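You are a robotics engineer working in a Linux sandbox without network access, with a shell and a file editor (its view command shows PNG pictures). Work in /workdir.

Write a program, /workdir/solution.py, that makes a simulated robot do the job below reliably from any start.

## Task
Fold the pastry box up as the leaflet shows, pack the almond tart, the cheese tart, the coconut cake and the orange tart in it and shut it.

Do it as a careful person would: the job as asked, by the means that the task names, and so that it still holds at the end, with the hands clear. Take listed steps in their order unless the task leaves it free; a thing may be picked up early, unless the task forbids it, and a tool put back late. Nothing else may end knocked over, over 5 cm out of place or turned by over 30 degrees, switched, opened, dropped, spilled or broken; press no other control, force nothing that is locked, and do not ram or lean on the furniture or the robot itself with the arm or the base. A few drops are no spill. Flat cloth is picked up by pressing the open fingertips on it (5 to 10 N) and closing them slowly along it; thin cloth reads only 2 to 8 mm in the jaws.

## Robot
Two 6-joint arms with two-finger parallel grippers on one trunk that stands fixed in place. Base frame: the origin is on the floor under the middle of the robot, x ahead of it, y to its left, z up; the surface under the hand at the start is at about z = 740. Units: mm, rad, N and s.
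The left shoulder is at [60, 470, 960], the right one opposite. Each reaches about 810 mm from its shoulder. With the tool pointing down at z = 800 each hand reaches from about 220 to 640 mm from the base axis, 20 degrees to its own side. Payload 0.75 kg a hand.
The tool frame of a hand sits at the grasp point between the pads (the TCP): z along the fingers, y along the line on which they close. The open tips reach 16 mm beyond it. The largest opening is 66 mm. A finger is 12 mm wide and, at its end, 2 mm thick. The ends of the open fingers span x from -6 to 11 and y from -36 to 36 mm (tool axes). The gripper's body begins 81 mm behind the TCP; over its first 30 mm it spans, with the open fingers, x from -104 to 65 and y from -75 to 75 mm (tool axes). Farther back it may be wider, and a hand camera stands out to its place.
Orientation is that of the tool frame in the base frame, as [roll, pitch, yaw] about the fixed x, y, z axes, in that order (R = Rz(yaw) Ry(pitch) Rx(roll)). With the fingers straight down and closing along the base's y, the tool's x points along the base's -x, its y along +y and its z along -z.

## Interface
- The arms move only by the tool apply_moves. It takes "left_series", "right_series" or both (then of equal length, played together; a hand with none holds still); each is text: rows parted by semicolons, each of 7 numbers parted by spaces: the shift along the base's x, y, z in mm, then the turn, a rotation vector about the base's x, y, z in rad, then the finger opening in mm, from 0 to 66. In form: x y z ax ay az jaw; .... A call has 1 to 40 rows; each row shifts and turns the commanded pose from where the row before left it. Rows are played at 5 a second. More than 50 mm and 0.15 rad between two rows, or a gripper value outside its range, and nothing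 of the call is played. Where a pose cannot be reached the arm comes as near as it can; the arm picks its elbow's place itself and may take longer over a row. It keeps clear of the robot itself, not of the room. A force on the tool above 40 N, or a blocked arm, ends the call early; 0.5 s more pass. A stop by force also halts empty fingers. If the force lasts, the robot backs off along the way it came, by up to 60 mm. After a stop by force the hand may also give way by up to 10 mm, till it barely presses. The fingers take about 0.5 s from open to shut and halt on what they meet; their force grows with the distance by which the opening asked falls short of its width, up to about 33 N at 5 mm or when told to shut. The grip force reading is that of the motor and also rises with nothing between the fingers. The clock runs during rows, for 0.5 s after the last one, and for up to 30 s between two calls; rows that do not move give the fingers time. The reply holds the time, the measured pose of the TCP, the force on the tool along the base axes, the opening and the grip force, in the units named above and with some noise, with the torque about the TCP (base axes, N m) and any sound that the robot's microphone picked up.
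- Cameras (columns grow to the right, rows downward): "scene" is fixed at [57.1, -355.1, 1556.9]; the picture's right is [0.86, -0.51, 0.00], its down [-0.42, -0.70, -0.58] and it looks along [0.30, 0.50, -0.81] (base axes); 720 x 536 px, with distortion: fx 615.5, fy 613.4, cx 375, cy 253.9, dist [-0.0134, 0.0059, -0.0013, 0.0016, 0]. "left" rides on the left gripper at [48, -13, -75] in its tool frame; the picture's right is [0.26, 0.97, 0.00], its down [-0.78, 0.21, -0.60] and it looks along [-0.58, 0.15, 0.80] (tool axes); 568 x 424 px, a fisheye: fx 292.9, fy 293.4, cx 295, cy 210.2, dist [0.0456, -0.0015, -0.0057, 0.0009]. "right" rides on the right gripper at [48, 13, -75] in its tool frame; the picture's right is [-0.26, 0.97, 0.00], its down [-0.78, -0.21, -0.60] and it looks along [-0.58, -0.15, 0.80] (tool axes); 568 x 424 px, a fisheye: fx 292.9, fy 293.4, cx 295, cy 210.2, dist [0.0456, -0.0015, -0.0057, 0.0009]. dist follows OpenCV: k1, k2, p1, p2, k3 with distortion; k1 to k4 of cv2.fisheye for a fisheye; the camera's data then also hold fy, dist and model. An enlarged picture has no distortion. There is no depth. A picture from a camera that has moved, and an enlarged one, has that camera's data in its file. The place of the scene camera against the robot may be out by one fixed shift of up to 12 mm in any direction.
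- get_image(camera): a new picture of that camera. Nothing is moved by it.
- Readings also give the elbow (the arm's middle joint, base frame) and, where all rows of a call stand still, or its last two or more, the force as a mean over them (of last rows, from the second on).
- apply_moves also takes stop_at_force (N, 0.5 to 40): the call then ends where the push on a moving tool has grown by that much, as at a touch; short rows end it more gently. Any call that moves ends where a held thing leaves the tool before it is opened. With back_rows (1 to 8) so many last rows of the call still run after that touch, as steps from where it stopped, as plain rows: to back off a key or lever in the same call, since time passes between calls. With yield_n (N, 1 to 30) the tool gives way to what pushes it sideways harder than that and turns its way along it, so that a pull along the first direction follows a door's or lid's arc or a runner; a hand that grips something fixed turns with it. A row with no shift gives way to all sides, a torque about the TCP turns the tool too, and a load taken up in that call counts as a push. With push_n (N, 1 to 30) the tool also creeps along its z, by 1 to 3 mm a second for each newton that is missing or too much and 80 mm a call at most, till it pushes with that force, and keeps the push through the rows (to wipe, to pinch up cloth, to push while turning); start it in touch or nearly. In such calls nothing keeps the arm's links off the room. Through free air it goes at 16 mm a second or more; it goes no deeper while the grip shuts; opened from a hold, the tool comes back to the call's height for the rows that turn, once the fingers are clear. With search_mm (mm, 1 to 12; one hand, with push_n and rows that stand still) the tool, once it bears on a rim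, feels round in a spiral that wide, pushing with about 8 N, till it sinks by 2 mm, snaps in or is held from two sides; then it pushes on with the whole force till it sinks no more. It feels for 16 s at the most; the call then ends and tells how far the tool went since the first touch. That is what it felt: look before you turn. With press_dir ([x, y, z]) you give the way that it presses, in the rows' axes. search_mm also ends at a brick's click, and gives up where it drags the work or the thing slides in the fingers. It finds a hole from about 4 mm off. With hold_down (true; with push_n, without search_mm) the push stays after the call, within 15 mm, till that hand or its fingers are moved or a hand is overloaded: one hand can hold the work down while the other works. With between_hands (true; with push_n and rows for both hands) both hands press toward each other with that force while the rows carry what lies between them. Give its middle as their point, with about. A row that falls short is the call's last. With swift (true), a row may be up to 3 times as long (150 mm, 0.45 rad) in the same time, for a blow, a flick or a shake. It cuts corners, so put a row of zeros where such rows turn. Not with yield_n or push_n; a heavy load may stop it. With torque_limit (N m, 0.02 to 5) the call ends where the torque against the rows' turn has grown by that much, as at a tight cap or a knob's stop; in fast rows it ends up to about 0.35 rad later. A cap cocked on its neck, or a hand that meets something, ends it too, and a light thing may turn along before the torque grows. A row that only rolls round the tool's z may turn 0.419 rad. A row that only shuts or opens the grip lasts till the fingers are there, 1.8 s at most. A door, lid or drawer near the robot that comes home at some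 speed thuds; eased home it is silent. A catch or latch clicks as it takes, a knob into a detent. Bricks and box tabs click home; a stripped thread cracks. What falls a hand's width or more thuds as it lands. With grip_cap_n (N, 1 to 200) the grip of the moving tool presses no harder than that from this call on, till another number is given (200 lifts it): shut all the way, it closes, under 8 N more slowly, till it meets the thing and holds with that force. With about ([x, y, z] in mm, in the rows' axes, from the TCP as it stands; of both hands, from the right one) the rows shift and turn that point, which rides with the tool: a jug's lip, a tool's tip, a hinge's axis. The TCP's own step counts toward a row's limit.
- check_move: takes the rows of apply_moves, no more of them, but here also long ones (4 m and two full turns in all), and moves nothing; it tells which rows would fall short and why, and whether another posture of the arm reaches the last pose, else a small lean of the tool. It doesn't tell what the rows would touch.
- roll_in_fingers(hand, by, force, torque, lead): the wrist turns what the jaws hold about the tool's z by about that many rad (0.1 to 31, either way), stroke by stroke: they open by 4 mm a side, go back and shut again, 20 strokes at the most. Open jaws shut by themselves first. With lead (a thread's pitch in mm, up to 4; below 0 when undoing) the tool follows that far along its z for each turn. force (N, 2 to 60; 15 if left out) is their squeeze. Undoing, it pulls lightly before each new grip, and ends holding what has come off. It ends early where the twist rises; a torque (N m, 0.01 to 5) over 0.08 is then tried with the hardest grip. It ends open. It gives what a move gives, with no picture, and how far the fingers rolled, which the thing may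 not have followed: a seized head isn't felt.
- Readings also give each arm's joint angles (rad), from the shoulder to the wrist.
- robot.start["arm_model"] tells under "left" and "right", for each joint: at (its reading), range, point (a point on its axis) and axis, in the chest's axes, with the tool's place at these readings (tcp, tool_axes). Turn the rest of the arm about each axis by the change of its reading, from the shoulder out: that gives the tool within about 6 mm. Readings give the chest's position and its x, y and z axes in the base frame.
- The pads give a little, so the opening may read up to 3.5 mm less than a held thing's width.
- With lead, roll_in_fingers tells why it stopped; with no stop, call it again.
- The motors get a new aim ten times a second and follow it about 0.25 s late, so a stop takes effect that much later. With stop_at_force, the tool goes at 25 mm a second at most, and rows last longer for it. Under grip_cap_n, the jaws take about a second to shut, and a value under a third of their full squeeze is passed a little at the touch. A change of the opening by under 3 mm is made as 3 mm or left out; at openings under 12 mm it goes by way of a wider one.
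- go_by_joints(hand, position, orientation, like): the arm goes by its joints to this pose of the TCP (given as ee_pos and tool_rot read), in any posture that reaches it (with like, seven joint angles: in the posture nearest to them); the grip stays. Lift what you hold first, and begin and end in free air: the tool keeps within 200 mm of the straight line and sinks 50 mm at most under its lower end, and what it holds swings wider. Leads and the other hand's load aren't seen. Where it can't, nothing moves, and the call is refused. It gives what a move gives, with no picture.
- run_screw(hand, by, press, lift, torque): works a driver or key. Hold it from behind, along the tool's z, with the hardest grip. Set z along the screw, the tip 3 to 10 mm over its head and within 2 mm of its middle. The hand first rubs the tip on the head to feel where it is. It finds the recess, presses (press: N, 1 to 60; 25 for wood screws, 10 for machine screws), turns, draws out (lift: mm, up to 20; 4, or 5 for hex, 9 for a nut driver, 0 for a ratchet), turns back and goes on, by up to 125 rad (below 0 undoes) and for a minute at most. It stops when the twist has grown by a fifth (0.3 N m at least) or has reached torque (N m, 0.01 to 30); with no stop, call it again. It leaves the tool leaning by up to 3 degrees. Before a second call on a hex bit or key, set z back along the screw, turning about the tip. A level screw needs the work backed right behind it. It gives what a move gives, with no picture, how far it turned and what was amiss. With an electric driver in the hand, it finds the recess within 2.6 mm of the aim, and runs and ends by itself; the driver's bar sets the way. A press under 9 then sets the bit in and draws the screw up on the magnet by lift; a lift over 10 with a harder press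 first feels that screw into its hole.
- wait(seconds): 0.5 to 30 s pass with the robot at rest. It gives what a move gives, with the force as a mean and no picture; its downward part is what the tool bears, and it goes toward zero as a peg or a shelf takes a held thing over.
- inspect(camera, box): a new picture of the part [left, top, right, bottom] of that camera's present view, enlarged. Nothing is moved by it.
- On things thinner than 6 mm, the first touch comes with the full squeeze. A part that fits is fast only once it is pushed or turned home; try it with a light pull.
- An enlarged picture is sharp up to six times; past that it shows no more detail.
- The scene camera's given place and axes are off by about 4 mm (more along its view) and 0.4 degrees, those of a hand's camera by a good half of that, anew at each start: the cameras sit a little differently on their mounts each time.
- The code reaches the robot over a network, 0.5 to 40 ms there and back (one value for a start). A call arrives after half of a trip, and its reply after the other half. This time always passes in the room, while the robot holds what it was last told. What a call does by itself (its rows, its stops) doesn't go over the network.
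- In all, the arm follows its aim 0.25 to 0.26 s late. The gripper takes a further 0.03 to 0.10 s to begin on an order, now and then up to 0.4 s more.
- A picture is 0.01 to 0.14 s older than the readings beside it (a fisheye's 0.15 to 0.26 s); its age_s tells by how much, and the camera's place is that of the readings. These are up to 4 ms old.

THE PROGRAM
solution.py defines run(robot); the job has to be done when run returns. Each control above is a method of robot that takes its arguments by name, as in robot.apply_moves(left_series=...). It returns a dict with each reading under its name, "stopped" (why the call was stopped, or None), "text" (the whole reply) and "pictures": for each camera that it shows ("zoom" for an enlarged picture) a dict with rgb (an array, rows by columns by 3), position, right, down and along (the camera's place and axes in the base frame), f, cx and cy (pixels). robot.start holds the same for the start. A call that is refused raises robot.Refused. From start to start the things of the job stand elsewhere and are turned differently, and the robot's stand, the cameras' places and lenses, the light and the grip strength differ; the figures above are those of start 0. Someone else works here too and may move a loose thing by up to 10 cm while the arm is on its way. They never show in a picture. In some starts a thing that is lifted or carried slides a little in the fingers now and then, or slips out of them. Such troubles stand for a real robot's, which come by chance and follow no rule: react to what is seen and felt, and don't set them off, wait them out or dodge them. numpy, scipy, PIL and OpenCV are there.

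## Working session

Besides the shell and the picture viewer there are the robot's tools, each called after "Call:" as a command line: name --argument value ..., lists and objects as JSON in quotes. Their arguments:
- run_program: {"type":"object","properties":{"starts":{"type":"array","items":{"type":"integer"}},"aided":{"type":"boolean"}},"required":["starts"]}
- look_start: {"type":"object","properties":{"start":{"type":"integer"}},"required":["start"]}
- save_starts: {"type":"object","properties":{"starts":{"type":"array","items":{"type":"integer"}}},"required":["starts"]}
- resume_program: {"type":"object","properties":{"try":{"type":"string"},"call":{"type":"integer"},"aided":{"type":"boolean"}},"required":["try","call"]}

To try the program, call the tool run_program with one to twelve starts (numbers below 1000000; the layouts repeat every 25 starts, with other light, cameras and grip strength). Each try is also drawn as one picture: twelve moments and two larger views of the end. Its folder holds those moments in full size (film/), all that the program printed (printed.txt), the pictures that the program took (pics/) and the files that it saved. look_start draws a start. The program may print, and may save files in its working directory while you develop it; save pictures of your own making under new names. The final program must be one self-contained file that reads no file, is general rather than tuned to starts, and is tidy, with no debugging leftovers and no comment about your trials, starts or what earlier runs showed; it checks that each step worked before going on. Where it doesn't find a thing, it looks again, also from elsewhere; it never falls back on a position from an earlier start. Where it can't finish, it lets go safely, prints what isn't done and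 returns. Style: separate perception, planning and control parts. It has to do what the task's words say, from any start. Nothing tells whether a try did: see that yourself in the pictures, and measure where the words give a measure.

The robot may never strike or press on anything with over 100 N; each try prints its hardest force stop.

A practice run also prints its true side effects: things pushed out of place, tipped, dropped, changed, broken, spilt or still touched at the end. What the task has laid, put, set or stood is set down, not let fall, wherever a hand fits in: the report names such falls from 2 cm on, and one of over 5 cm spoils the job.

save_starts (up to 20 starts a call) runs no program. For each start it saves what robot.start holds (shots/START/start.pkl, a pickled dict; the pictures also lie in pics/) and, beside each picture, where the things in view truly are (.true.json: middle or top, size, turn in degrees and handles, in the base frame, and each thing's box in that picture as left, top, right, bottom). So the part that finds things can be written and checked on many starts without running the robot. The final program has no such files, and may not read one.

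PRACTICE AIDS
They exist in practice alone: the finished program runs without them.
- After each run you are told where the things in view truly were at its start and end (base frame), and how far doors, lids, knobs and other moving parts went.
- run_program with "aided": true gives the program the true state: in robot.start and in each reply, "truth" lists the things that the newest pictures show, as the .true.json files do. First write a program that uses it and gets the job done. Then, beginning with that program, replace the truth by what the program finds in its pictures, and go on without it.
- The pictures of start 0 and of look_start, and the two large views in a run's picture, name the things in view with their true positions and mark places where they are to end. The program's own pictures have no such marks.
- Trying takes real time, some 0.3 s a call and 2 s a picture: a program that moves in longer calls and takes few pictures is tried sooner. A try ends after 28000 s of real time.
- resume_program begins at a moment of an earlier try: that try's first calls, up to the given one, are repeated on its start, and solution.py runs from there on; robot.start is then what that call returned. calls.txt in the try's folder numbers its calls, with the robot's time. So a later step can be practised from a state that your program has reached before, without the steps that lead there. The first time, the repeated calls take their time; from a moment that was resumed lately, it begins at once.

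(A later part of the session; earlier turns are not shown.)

```bash
cd /workdir; cat > tools/log.sh <<'E'
#!/bin/bash
# usage: log.sh RUN_startN [from step] [to step]  (ALL=1 shows every move)
sed -n "/^## ${2:-[0-9]*} /,/^## ${3:-99} /p" /workdir/runs/$1/printed.txt | grep -v "^ *$" | grep "${ALL:+.\|}=\|Trouble\|GAVE\|^##\|NOTE\|Error\|File" | sed -E 's/ (LF|RF|LB|RB|Lo|Ro|Lt|Li|Rt|Ri)=90(\([89][0-9]\))?//g' | cut -c1-${W:-140}
E
chmod +x tools/log.sh; tools/log.sh 071_start15 15 19 | grep "Trouble\|^==\|j5[89].*=" ; ALL=1 tools/log.sh 071_start15 19
```

```text
  470 r [41 -34 16] e[2 -1 2] F15 j59.4 alm=(320,149,754,0)
== ck 16 call 475 t 934.5
  506 r [41 32 15] e[2 -0 1] F20 j59.4 alm=(323,151,754,0) che=(259,147,754,0)
== ck 17 call 511 t 972.1
== ck 18 call 541 t 1004.9
== ck 19 call 569 t 1037.3
## 19 shutting the box
  571 l [72 -2 43] e[-0 -2 -1] F9 j65.9 
  573 r [64 -0 187] e[1 -0 1] F25 j65.9 
  574 r [-78 -0 102] e[-0 -0 2] F7 j65.9 B=91.3 lid=48.7 tuck=94.1 Lw=87.9 coc=(325,90,754,0)
  575 wait l [71 -3 43] e[-1 -3 -1] F5 j65.9 
  576 r [-26 -0 181] e[-2 -0 -2] F16 j65.9 lid=27.4 tuck=57.5 Lw=83.3
  577 r [-62 1 230] e[-1 1 0] F18 j65.9 
  583 LOOK 0.76 [ 297.5  114.7 -266.9] [292. 116.  94.] F=89 B=93(91) lid=25(27) tuck=56 Lw=83 Rw=93 1.7s
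  585 r [-1 2 199] e[1 2 3] F19 j65.9 
  586 r [-40 -2 120] e[1 -2 7] F8 j36.7 lid=53.0 tuck=95.9 Lw=88.0 che=(259,149,754,0) ora=(262,90,754,0)
  587 r [-40 -2 120] e[1 -2 7] F8 j36.7 
  588 r [-42 -2 112] e[-1 -2 -2] F9 j37.2 lid=57.3 alm=(325,153,754,0)
  589 r [-43 -2 111] e[-2 -2 -2] F16 j37.5 
  590 r [-43 -2 111] e[-2 -2 -2] F3 j37.4 tuck=94.7
  591 r [-41 -4 96] e[-3 -4 -1] F15 j35.0 box=(294,118,741,94,0) lid=65.0 tuck=106.9 coc=(327,91,754,0)
  592 r [-41 -4 96] e[-3 -4 -1] F15 j35.0 
  593 r [-39 -4 97] e[-1 -4 0] F14 j34.6 tuck=109.1
  594 r [-39 -3 97] e[-1 -3 0] F17 j34.6 
  595 r [-39 -3 97] e[-1 -3 0] F10 j34.6 
  596 r [-40 0 76] e[0 0 2] F8 j42.6 lid=74.4 tuck=107.5
  597 r [-39 -0 76] e[1 -0 2] F8 j42.7 
  598 r [-41 1 72] e[-1 1 -2] F13 j42.8 lid=76.9 tuck=105.1
  599 r [-41 1 72] e[-1 1 -2] F14 j42.7 box=(292,118,741,94,0) alm=(323,153,754,0) coc=(325,91,754,0) ora=(260,91,754,0)
  600 r [-41 1 72] e[-1 1 -2] F17 j42.6 
  601 r [-59 8 49] e[8 8 6] F8 j65.9 F=89.2 lid=90.9 tuck=88.7 che=(257,149,754,0)
  602 r [-59 9 48] e[8 9 5] F9 j65.9 
  603 r [-59 8 48] e[7 8 5] F11 j65.9 
  604 r [-59 9 48] e[8 9 5] F15 j65.9 
  605 r [-59 9 48] e[8 9 5] F15 j65.9 
  606 wait l [71 -5 42] e[-1 -4 -2] F2 j65.9 
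  607 r [-78 -11 105] e[-11 -11 -8] F8 j65.9 box=(298,112,741,95,0) alm=(329,148,754,0) che=(263,144,754,0) coc=(331,86,754,0) ora=(266,85,7
  608 l [123 -2 79] e[1 -1 -0] F11 j65.9 
  615 LOOK 0.71 [ 305.1  110.5 -266.4] [298. 112.  95.] F=88(89) B=93 lid=84(91) tuck=63(89) Lw=83(89) Rw=93 1.8s
Trouble in shutting the box: the crease of the lid stands at 84 degrees.
  623 LOOK 0.64 [ 306.9  109.4 -264.3] [298. 112.  95.] F=89 B=94(91) lid=84(91) tuck=63(89) Lw=83(89) Rw=93 0.4s
  625 l [72 -3 44] e[0 -3 0] F8 j65.9 
  627 r [-65 -1 49] e[2 -1 6] F9 j65.9 
  628 r [-65 -2 49] e[2 -2 6] F10 j65.9 
  629 r [-65 -1 48] e[2 -1 5] F15 j65.9 
  630 r [-65 -2 48] e[2 -2 5] F16 j65.9 
  631 r [-65 -2 48] e[2 -2 5] F18 j65.9 
  632 wait l [72 -5 43] e[-0 -5 -1] F5 j65.9 
  633 r [-71 1 103] e[-4 1 -9] F7 j65.9 box=(297,109,741,95,0) alm=(328,145,754,0) che=(263,141,754,0) coc=(330,82,754,0) ora=(265,82,754,0)
  634 l [124 -1 78] e[0 -1 -1] F12 j65.9 
  641 LOOK 0.79 [ 304.2  106.8 -266.3] [297. 109.  95.] F=89 B=91 lid=93(91) tuck=68(88) Lw=83(89) Rw=93 1.7s
== ck 20 call 642 t 1180.6
```

View /workdir/runs/071_start15/film.png

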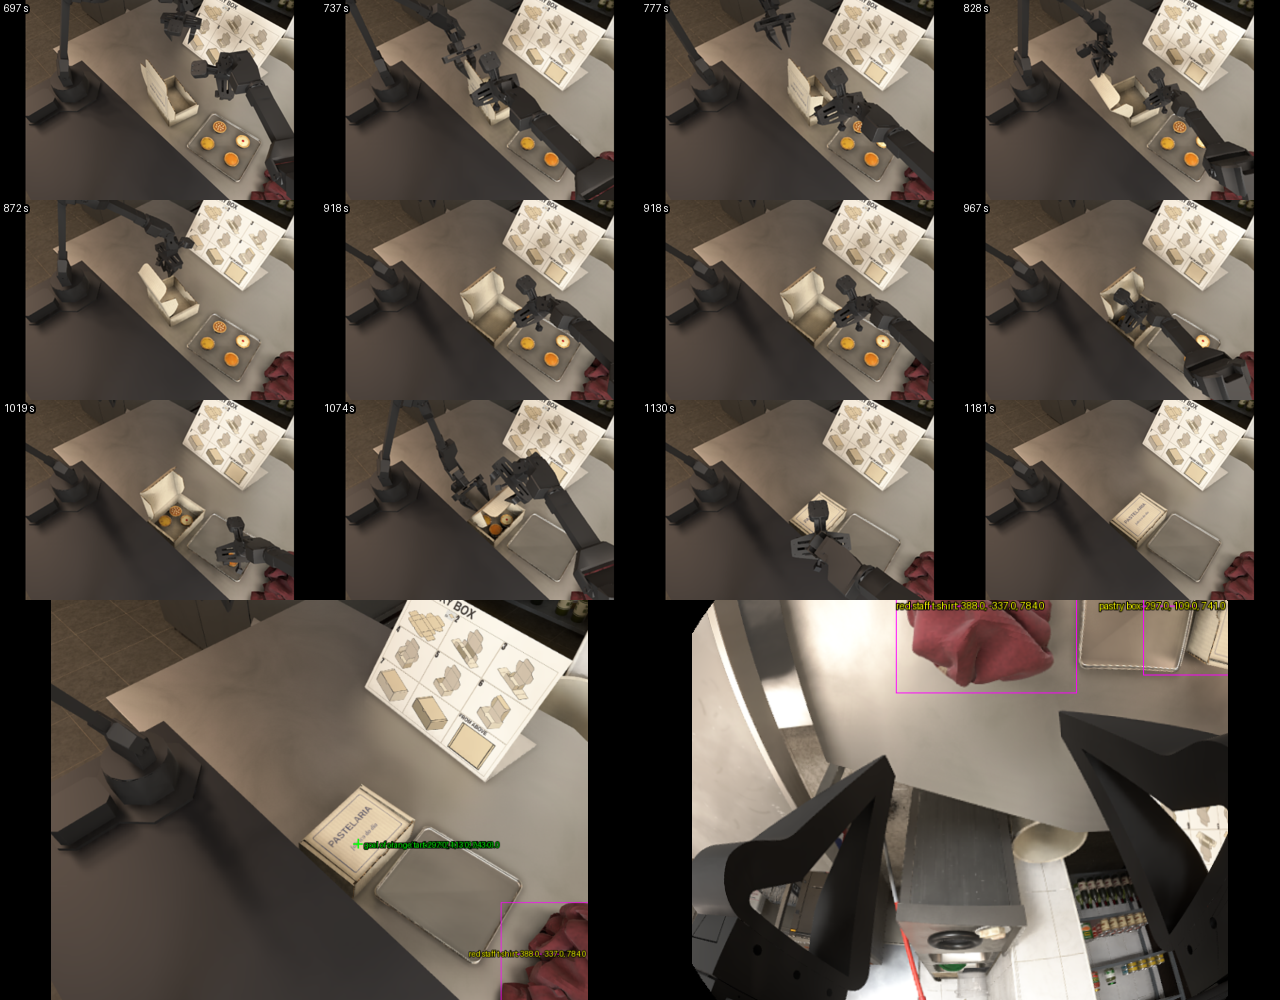

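```bash
cd /workdir && ls && wc -l src/*.py && cat solution.py
```

```text
bak
dev
pics
runs
shots
solution.py
src
start0
tools
  185 src/a_geom.py
  102 src/b_box.py
  178 src/c1_views.py
  192 src/c2_find_box.py
   70 src/c3_find_pastries.py
  146 src/d1_plan.py
  227 src/d2_plan_folds.py
  101 src/d3_plan_packing.py
  193 src/e_control.py
  141 src/f1_worker.py
  269 src/f2_folding.py
  236 src/f3_job.py
 2040 total
import sys; sys.path.insert(0,'/workdir/dev')
from harness import *
@guarded
def run(robot):
    job=drive(robot,'070_start15',15)
```

```bash
cd /workdir && cat src/f3_job.py
```

```text
# ---------------------------------------------------------------------------
# The job: packing and shutting, and the order of all steps
# ---------------------------------------------------------------------------

PASTRY_GRIP, TRIES = 2.5, 5


class Job(Folder):

    def __init__(self, robot):
        super().__init__(robot)
        self.packed = {}        # the spot of each pastry that is in the box
        self.taken_at = None    # where the right hand took the pastry that it has

    def survey(self):
        """Where each pastry stands that is not yet packed."""
        names = [name for name in PASTRIES if name not in self.packed]
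        tops, colours = [], []
        for target in (*TRAY_TARGETS, self.box.place[:2]):
            view = self.view_from("right", table_gaze(target))
            for top in find_pastries(view, target, 260):
                if not self.box.holds(top) and all(np.linalg.norm(top - other) > 35 for other in tops):
                    tops.append(top)
                    colours.append(filling_colour(view, top))
            if len(tops) >= len(names):
                return {name: tops[index] for name, index in zip(names, tell_apart(names, colours))}
        raise Failed("a pastry is not to be seen")

    def bring_to_tray(self):
        self.park("left")
        tops = list(self.survey().values())
        middle = np.mean(tops, 0)
        place = packing_place(self.box, find_tray(self.view_from("right", table_gaze(middle)), middle), tops)
        self.park("right")
        self.stand_at(place)

    def has_pastry(self):
        return 36 < self.right.opening < 57

    def carry_pastry(self, steps, speed):
        self.rig.move("right", steps, speed, PASTRY_GRIP, carrying=True)
        if not self.has_pastry():
            raise Failed("the fingers do not have the pastry")

    def grasp(self, near, grip):
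        for tip, speed in ((near, 100), (grip, 50)):
            self.rig.move("right", [tip], speed)
            self.rig.settle("right", within=1.8)
        self.taken_at = grip
        self.carry_pastry([0, 0], 80)

    def pick_up(self, top, tilt, others):
        """Look at a pastry from close by, and lift it with a light grip."""
        for _ in range(3):
            seen = find_pastries(self.view_from("right", picking(self.box, top, tilt, others)[0]), top, 30)
            if not seen:
                raise Failed("the pastry is no longer where it was")
            top, moved = seen[0], np.linalg.norm(seen[0] - top)
            if moved < 12:
                break
        above, grip = picking(self.box, top, tilt, others)
        self.grasp(drawn_back(grip, 22), grip)
        self.carry_pastry([shifted(grip, 25 * EZ), shifted(above, 30 * EZ)], 80)

    def set_down(self, down):
        over = shifted(down, 27 * EZ)
        self.carry_pastry([over], 80)
        self.rig.settle("right", PASTRY_GRIP, 1.5)
        self.rig.move("right", [down], 50, PASTRY_GRIP)
        self.rig.move("right", [RELEASE_JAW, RELEASE_JAW], grip=PASTRY_GRIP)
        self.taken_at = None
        self.rig.move("right", [over], 100)

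    def view_box(self):
        view = self.view("right")
        if not stands_still(view, self.box):
            raise Failed("the box is no longer where it was")
        return view

    def put_in(self, spot):
        """Set the pastry that the hand has down on its spot."""
        before_box = shifted(drawn_back(over_box(self.box, spot), 40), -60 * self.box.frame[:3, 0])
        self.right.trim = np.zeros(6)
        self.carry_pastry([self.right.joints_for(before_box)], 150)
        self.view_box()
        self.carry_pastry([over_box(self.box, spot)], 100)
        self.rig.settle("right", PASTRY_GRIP, 3)
        self.set_down(placing(self.box, spot))
        self.rig.move("right", [over_box(self.box, spot)], 100)

    def free_spots(self):
        return [spot for spot in SPOTS if spot not in self.packed.values()]

    def newly_packed(self):
        """Look into the box. Gives a pastry that has come into it, if any, and the free spot nearest to that."""
        def off(pair):
            return np.linalg.norm(pair[0] - spot_top(self.box, pair[1]))

        self.travel("right", inside_gaze(self.box))
        tops = [top for top in find_pastries(self.view_box(), self.box.place, 70)
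                if self.box.holds(top) and all(off((top, spot)) > PASTRY_RADIUS for spot in self.packed.values())]
        return min(itertools.product(tops, self.free_spots()), default=None, key=off)

    def straighten(self, top, spot):
        """Set a pastry in the box right if it has come down beside its spot, so far as the fingers can get at it."""
        x, y, _ = carry(inverse(self.box.frame), top)
        grip = placing(self.box, spot._replace(x=np.clip(x, spot.x - 6, spot.x + 6), y=y))
        others = [spot_top(self.box, other) for other in self.packed.values()]
        if np.hypot(x - spot.x, y - spot.y) > 7 and abs(x - spot.x) < 15 and fingers_fit(self.box, grip, RELEASE_JAW, others, 0):
            self.travel("right", over_box(self.box, spot), RELEASE_JAW)
            self.grasp(shifted(grip, 27 * EZ), grip)
            self.set_down(placing(self.box, spot))
            self.rig.move("right", [over_box(self.box, spot)], 100)

    def pack(self, name):
        found = self.newly_packed()
        if not found:
            others = self.survey()
            top = others.pop(name)
            spot = spot_for(top, others.values(), self.free_spots())
            self.pick_up(top, spot.tilt, others.values())
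            self.put_in(spot)
            found = self.newly_packed()
        if not found:
            raise Failed("the pastry is not in the box")
        self.straighten(*found)
        self.packed[name] = found[1]

    def withdraw(self):
        """Put a pastry that is still in the fingers back, before letting go of everything."""
        if self.taken_at is not None and self.has_pastry():
            with suppress(Failed):
                self.carry_pastry([shifted(tip, (TABLE + 110 - tip[2, 3]) * EZ) for tip in (self.right.tip, self.taken_at)], 80)
                self.set_down(self.taken_at)
        self.taken_at = None
        super().withdraw()

    def reach_tuck(self, touch):
        """Bring a right fingertip down on the outside of the tuck."""
        first, jaw = touch(self.box, self.box.angles["lid"], self.box.angles["tuck"])
        clear = shifted(first, -15 * self.box.panel_frames()["tuck"][:3, 2])
        self.travel("right", drawn_back(clear, 50), jaw, then=[clear])
        self.rig.move("right", [first], 60)

    def draw_lid_over(self):
        """Draw the lid forward by its tuck. With that bent square the push runs along the lid, and doesn't tip the box."""
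        lid = self.box.angles["lid"]
        self.reach_tuck(tuck_push)
        way = [(lid + 3, 78), *((angle, 98) for angle in np.linspace(lid + 8, 48, 6))]
        self.rig.move("right", [tuck_push(self.box, *angles) for angles in way], 70)
        self.rig.wait(4)
        self.rig.move("right", [tuck_push(self.box, *angles) for angles in ((36, 88), (26, 70), (14, 45))], 70)
        self.rig.move("right", [drawn_back(self.right.aim, 60)])

    def tuck_in(self):
        """Steer the tuck inside the front wall, and press the lid home."""
        lid = min(self.box.angles["lid"], 53)
        self.reach_tuck(tuck_pinch)
        for part in ([(lid + 3, 78), (0.7 * lid + 16, 95), (0.3 * lid + 37, 98), (53, 103)], [(60, 117)], [(72, 111)]):
            self.rig.move("right", [tuck_pinch(self.box, *angles) for angles in part], 50)
            self.rig.settle("right", within=2)

    def press_lid(self):
        self.rig.move("right", [(pressing_home(self.box, angle), JAW_MAX) for angle in (73, 83, 92)], 40)
        self.rig.settle("right", within=2)
        self.rig.wait(CREASE_TIME)
        self.rig.move("right", [shifted(self.right.aim, 70 * EZ)], 60)

    def shut(self):
        """Shut the lid with the right hand, while the left one keeps the box from sliding back."""
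        stop, self.place = backstop(self.box), None
        self.travel("left", drawn_back(stop, 70), then=[drawn_back(stop, 15)])
        self.rig.settle("left", within=2)
        self.rig.move("left", [stop], 40)
        if self.box.angles["lid"] < 15:
            with self.bending({"lid": 26, "tuck": 56}):
                self.draw_lid_over()
            self.look(["right"])
            self.expect("lid", 15)
        with self.bending({"lid": 90, "tuck": 90}):
            if self.box.angles["lid"] < 68:
                self.tuck_in()
            else:
                self.travel("right", pressing_home(self.box, 50))
            self.press_lid()
        self.let_go("left", JAW_MAX)
        self.park("left")
        self.look()
        self.expect("lid", 86)
        self.park("right")

    def steps(self):
        return [
            ("finding the flat box", self.calibrate),
            ("bringing the flat box into reach", partial(self.stand_at, BACK_WALL_PLACE)),
            ("raising the back wall", partial(self.raise_wall, "back", BACK_WALL_PLACE)),
            ("squaring the back wall", partial(self.square_wall, "back")),
            ("making room for the front wall", partial(self.stand_at, FRONT_WALL_PLACE)),
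            ("raising the front wall", partial(self.raise_wall, "front", LEFT_SIDE_PLACE)),
            ("squaring the front wall", partial(self.square_wall, "front")),
            ("folding the left ears", partial(self.fold_ears, "left")),
            ("folding the left side", partial(self.fold_side, "left")),
            ("turning the box round", partial(self.stand_at, RIGHT_SIDE_PLACE)),
            ("folding the right ears", partial(self.fold_ears, "right")),
            ("folding the right side", partial(self.fold_side, "right")),
            ("folding the wings", self.fold_wings),
            ("folding the tuck", self.fold_tuck),
            ("bringing the box to the tray", self.bring_to_tray),
            *((f"packing the {name}", partial(self.pack, name)) for name in PASTRIES),
            ("shutting the box", self.shut),
        ]

    def attempt(self, words, step):
        """Do a step; where it goes wrong, let go, look and begin it again. Tells whether it is done."""
        slack = 1
        for _ in range(TRIES):
            try:
                self.stand_at(self.place, slack)
                step()
                return True
            except Failed as trouble:
                print(f"Trouble in {words}: {trouble}.")
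                slack = 0.3 if isinstance(trouble, Unreachable) else 1
            if self.calibration:
                self.withdraw()
                with suppress(Failed):
                    self.look()
        return False


def run(robot):
    job = Job(robot)
    steps = job.steps()
    while steps and job.attempt(*steps[0]):
        del steps[0]
    print(f"Not done: {', '.join(words for words, _ in steps)}." if steps else "The box is folded, packed and shut.")
```

```bash
cd /workdir && cat src/e_control.py src/f1_worker.py
```

```text
# ---------------------------------------------------------------------------
# Control: the two arms
# ---------------------------------------------------------------------------

SIDEWAYS_JOINTS = vec(1, 0, 0, 1, 0, 1)


class Stopped(Failed):
    """The robot ended a move early."""


class Arm:
    """One arm: its calibration, its last command and its last readings. Joint angles are the true ones."""

    def __init__(self, hand):
        self.hand = hand
        self.offsets = np.zeros(6)      # true joint angles less the motors' readings
        self.direction = np.zeros(6)    # the way each joint moved last
        self.trim = np.zeros(6)         # added to the command to cancel what a load bends
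        self.goal = self.command = self.read = self.tcp = self.force = None
        self.jaw = self.opening = JAW_MAX
        self.grip, self.command_known = 200, False

    def take(self, reply):
        name = self.hand + "_"
        self.tcp = pose(reply[name + "ee_pos"], Rotation.from_euler("xyz", reply[name + "tool_rot"]).as_matrix())
        self.read = np.delete(reply[name + "joint angles"], 2)
        self.force, self.opening = np.array(reply[name + "contact_force"]), reply[name + "opening"]

    def calibrate(self, offsets):
        self.goal, self.offsets = self.goal + offsets - self.offsets, offsets

    @property
    def joints(self):
        return self.read + self.offsets

    @property
    def tip(self):
        """Where the hand truly is."""
        return forward(self.hand, self.joints)

    @property
    def aim(self):
        """Where the hand was last sent."""
        return forward(self.hand, self.goal)

    def joints_for(self, tip, like=None):
        joints = backward(self.hand, tip, like)
        if not within_range(joints - self.offsets, 0.02):
            raise Unreachable(f"a joint of the {self.hand} arm ends before {np.round(deg(joints))}")
        return joints

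    def bearing(self, tip, force):
        """The joint angles that make the hand push with a force on something that it meets at a pose."""
        joints = self.joints_for(tip, self.goal)
        return joints + joint_give(self.hand, joints, np.asarray(force, float))

    def sample(self, steps, speed):
        """Joint angles and openings, five a second, for a list of steps.

        A step is a pose (reached in a straight line), joint angles (reached by the joints),
        an opening, or a pair of one of the first two and an opening.
        """
        q, jaw, out = self.goal, self.jaw, []
        reach, swing = speed / 5, min(0.125, speed / 700)
        for step in steps:
            if np.isscalar(step):
                out += [(q, float(step))] * (1 + int(abs(step - jaw) / 25))
                jaw = float(step)
                continue
            target, new_jaw = step if isinstance(step, tuple) else (step, jaw)
            if target.ndim == 1:
                marks = [forward(self.hand, joints) for joints in np.linspace(q, target, 7)]
                length = 6 * np.max([apart(a, b) / (reach, swing) for a, b in zip(marks, marks[1:])])
                path = np.linspace(q, target, 2 + int(max(length, np.abs(target - q).max() / 0.2)))[1:]
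            else:
                here, path = forward(self.hand, q), [q]
                for share in np.linspace(0, 1, 2 + int(max(apart(here, target) / (reach, swing))))[1:]:
                    last, new = path[-1], self.joints_for(blend(here, target, share), path[-1])
                    path += list(np.linspace(last, new, 2 + int(np.abs(new - last).max() / 0.2))[1:])
                path = path[1:]
            out += [(p, jaw + (new_jaw - jaw) * (k + 1) / len(path)) for k, p in enumerate(path)]
            q, jaw = path[-1], new_jaw
        return out

    def rows(self, samples):
        """The rows that lead through these samples, with the joints' lag made up for."""
        out = []
        for q, jaw in samples:
            self.direction = np.clip(self.direction + (q - self.goal) / rad(0.08), -1, 1)
            motors = q - self.offsets + self.trim - joint_lag(self.hand, q, self.direction)
            command = forward(self.hand, motors) @ inverse(TCP_TO_TIP)
            share = 1 / max(1, *apart(self.command, command) / (49.5, 0.148))
            shift = command[:3, 3] - self.command[:3, 3]
            spin = turn_of(command[:3, :3] @ self.command[:3, :3].T)
            out.append(" ".join(f"{v:.5f}" for v in (*shift * share, *spin * share, np.clip(jaw, 0, JAW_MAX))))
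            self.goal, self.command, self.jaw = q, blend(self.command, command, share), jaw
        return ";".join(out)


class Rig:
    """The robot's calls in terms of true hand poses."""

    def __init__(self, robot):
        self.robot = robot
        self.arms = {hand: Arm(hand) for hand in HANDS}
        self.clicks = 0
        self.take(robot.start)

    def take(self, reply):
        for arm in self.arms.values():
            arm.take(reply)
        self.time = reply["time"]
        self.clicks += reply["text"].count("click")
        return reply

    def call(self, control, **arguments):
        try:
            return self.take(control(**arguments))
        except self.robot.Refused as refusal:
            raise Stopped(f"a move was refused: {refusal}") from None

    def wait(self, seconds):
        self.call(self.robot.wait, seconds=seconds)

    def picture(self, camera):
        self.wait(0.5)
        joints = self.arms[camera].read if camera in HANDS else None
        return View(self.robot.get_image(camera=camera)["pictures"][camera], camera, joints)

    def reset(self, hand, joints):
        """Go by the joints to a pose given outright, so that the command is known exactly."""
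        arm = self.arms[hand]
        motors = joints - arm.offsets
        tcp = forward(hand, motors) @ inverse(TCP_TO_TIP)
        self.call(self.robot.go_by_joints, hand=hand, position=tcp[:3, 3].tolist(), like=np.insert(motors, 2, 0).tolist(),
                  orientation=Rotation.from_matrix(tcp[:3, :3]).as_euler("xyz").tolist())
        arm.goal, arm.command, arm.trim, arm.command_known = joints, tcp, np.zeros(6), True

    def play(self, arm, samples, grip):
        """One call's worth of samples. Tells why it ended early, if it did."""
        before = arm.goal, arm.command, arm.jaw
        try:
            reply = self.call(self.robot.apply_moves, grip_cap_n=grip, **{arm.hand + "_series": arm.rows(samples)})
        except Stopped:
            arm.goal, arm.command, arm.jaw = before
            raise
        arm.grip = grip
        if reply["stopped"]:
            for each in self.arms.values():
                each.command, each.command_known = each.tcp, False
            sag = 0.45 * joint_lag(arm.hand, arm.goal, 0)
            arm.command = forward(arm.hand, arm.read - sag) @ inverse(TCP_TO_TIP)
        elif "out of reach" in reply["text"]:
            arm.command, arm.command_known = arm.tcp, False
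            return "out of reach"
        return reply["stopped"]

    def move(self, hand, steps, speed=150, grip=200, carrying=False):
        """Play steps (see Arm.sample); speed is in mm a second, grip the most that the fingers squeeze.

        Card that springs off a finger ends a call as a lost load does; unless carrying, the move then goes on.
        """
        arm, other = self.arms[hand], self.arms[OTHER[hand]]
        samples, restarts = arm.sample(steps, speed), 0
        while samples:
            stopped = self.play(arm, samples[:40], grip)
            if not stopped:
                samples = samples[40:]
                continue
            sprung = re.search(r"row (\d+).*held thing left", stopped)
            if carrying or not sprung or restarts > 3:
                arm.goal, arm.trim = arm.joints, np.zeros(6)
                raise Stopped(f"a move ended early: {stopped}")
            self.play(other, [(other.goal, other.jaw)], other.grip)
            samples, restarts = samples[int(sprung[1]) - 1:], restarts + 1

    def correct(self, hand, joints=1):
        """Trim the command by what these joints fall short."""
        arm = self.arms[hand]
        arm.trim = np.clip(arm.trim + 0.7 * joints * (arm.goal - arm.joints), -0.12, 0.12)

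    def settle(self, hand, grip=200, within=1.0):
        """Trim the command until the free hand is where it was sent."""
        arm = self.arms[hand]
        for at_rest in (False, True, True, True):
            if apart(arm.aim, arm.tip)[0] < within:
                return
            if at_rest:
                short = arm.goal - arm.joints
                arm.direction = np.clip(arm.direction + np.clip(short / rad(0.4), -1, 1), -1, 1)
                self.correct(hand)
            self.move(hand, [arm.goal], grip=grip)
# ---------------------------------------------------------------------------
# Control: looking at the box, getting about it and holding it
# ---------------------------------------------------------------------------

HOLDING_FORCE = 18


class Worker:
    """The rig together with what it knows of itself and of the box."""

    def __init__(self, robot):
        self.rig = Rig(robot)
        self.left, self.right = self.rig.arms.values()
        self.box = self.calibration = self.held_at = None
        self.place = None   # where the box should stand
        self.unsure = []    # the creases that were worked on since the last look

    def travel(self, hand, target, jaw=JAW_MAX, then=()):
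        """Go to a pose or to joint angles by a free way."""
        arm, other = self.rig.arms[hand], self.rig.arms[OTHER[hand]]
        goal = target if target.ndim == 1 else arm.joints_for(target)
        way = route(hand, arm.goal, goal, max(jaw, arm.jaw), self.box, arm_points(other.hand, other.joints, other.jaw))
        if not arm.command_known:
            self.rig.reset(hand, arm.goal)
        arm.trim = np.zeros(6)
        self.rig.move(hand, [*way[:-1], (goal, jaw), *then], 230)

    def park(self, hand):
        self.travel(hand, PARKED[hand])

    def withdraw(self):
        """Let go of the box with both hands, wherever they are, and take them away from it."""
        near = [arm for arm in (self.left, self.right) if gaps(arm_points(arm.hand, arm.joints, arm.jaw), self.box).min() < 40]
        for arm in near:
            arm.trim = np.zeros(6)
            with suppress(Failed):
                self.rig.move(arm.hand, [arm.joints, min(arm.opening + 30, JAW_MAX)])
            for _ in range(3):
                with suppress(Failed):
                    self.rig.move(arm.hand, [shifted(drawn_back(arm.aim, 22), 5 * EZ)], 80)
        for hand in HANDS:
            with suppress(Failed):
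                self.park(hand)

    def view(self, hand):
        return self.calibration.place(self.rig.picture(hand))

    def view_from(self, hand, tip):
        self.travel(hand, tip)
        return self.view(hand)

    def find_blank(self):
        for camera in ("scene", *HANDS):
            view, guess = self.rig.picture(camera), Box(345, 200, 0)
            if fit_view(view, guess, 190, 55):
                frame = view.read @ inverse(view.frame) @ guess.frame
                return Box(*frame[:2, 3], deg(np.arctan2(frame[1, 0], frame[0, 0])))
        return None

    def calibrate(self):
        """Find the flat blank, and learn from it where the hands truly are."""
        self.box = self.find_blank()
        for hand in HANDS:
            self.rig.reset(hand, PARKED[hand])
        self.box = self.box or self.find_blank()
        if self.box is None:
            raise Failed("the flat box is not to be seen")
        views = []
        for hand in HANDS[::-1]:
            for spec in CALIBRATION_GAZES[hand]:
                self.travel(hand, gaze(hand, carry(self.box.frame, (30, 0, 0)), *spec))
                view = self.rig.picture(hand)
                views += [view] * bool(fit_view(view, self.box, 70, 12.5))
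                view.maps.clear()
            self.park(hand)
            if sum(view.camera == hand for view in views) < 4:
                raise Failed(f"the {hand} hand's camera does not find the flat box")
        calibration, self.box, agreed = calibrate(views, self.box)
        if np.sort(agreed)[2] < 0.55:
            raise Failed("the pictures of the flat box disagree")
        self.calibration = calibration
        for hand in HANDS:
            self.rig.arms[hand].calibrate(calibration.offsets[hand])

    def look(self, hands=HANDS):
        """Find the box anew, and the angles of the creases that were worked on."""
        gazes, views = [(hand, tip) for hand, tip in box_gazes(self.box) if hand in hands], []
        for first in range(0, len(gazes), 2):
            views += [self.view_from(hand, tip) for hand, tip in gazes[first:first + 2]]
            box, agreed = follow_box(views, self.box, self.unsure)
            if agreed > 0.55:
                self.box, self.unsure = box, []
                return
        raise Failed("the box is not to be seen")

    @contextmanager
    def bending(self, angles):
        """Work on some creases, which should end at about these angles."""
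        self.unsure += [name for name in angles if name not in self.unsure]
        yield
        self.box = self.box.folded(angles)

    def expect(self, name, low, high=180):
        if not low <= self.box.angles[name] <= high:
            raise Failed(f"the crease of the {name} stands at {self.box.angles[name]:.0f} degrees")

    def pinch(self, hand="left"):
        self.rig.move(hand, [0, 0])
        if not 0.7 < self.rig.arms[hand].opening < 14:
            raise Failed("the fingers have missed the card")

    def take(self, hand, grip, jaw=50):
        self.travel(hand, drawn_back(grip, 58), jaw)
        self.rig.move(hand, [grip], 100)
        self.rig.settle(hand, within=3)
        self.pinch(hand)

    def let_go(self, hand, jaw=30):
        self.rig.move(hand, [jaw, drawn_back(self.rig.arms[hand].aim, 62)])

    def press_down(self, tip):
        self.rig.move("right", [tip, self.right.bearing(tip, -HOLDING_FORCE * EZ)], 60)

    def follow_holder(self):
        """Shift the box by as much as the hand that holds it has given way."""
        self.box = self.box.at(*self.right.tip[:2, 3] - self.held_at, self.box.heading)

    @contextmanager
    def held_down(self, by_front=False):
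        """Keep the box still with the right hand, on its flat right side or by its front wall."""
        tip, jaw = (front_grip(self.box), 36) if by_front else (holding_down(self.box, HOLDING_FORCE), JAW_MAX)
        self.travel("right", shifted(tip, 80 * EZ), jaw, then=[shifted(tip, 12 * EZ)])
        if by_front:
            self.rig.move("right", [tip], 60)
            self.pinch("right")
        self.held_at = self.right.tip[:2, 3] - self.box.place[:2]
        self.press_down(tip)
        yield
        self.rig.move("right", [self.right.joints_for(tip), jaw], 80)
        self.rig.move("right", [shifted(tip, 80 * EZ)])
        self.park("right")
```

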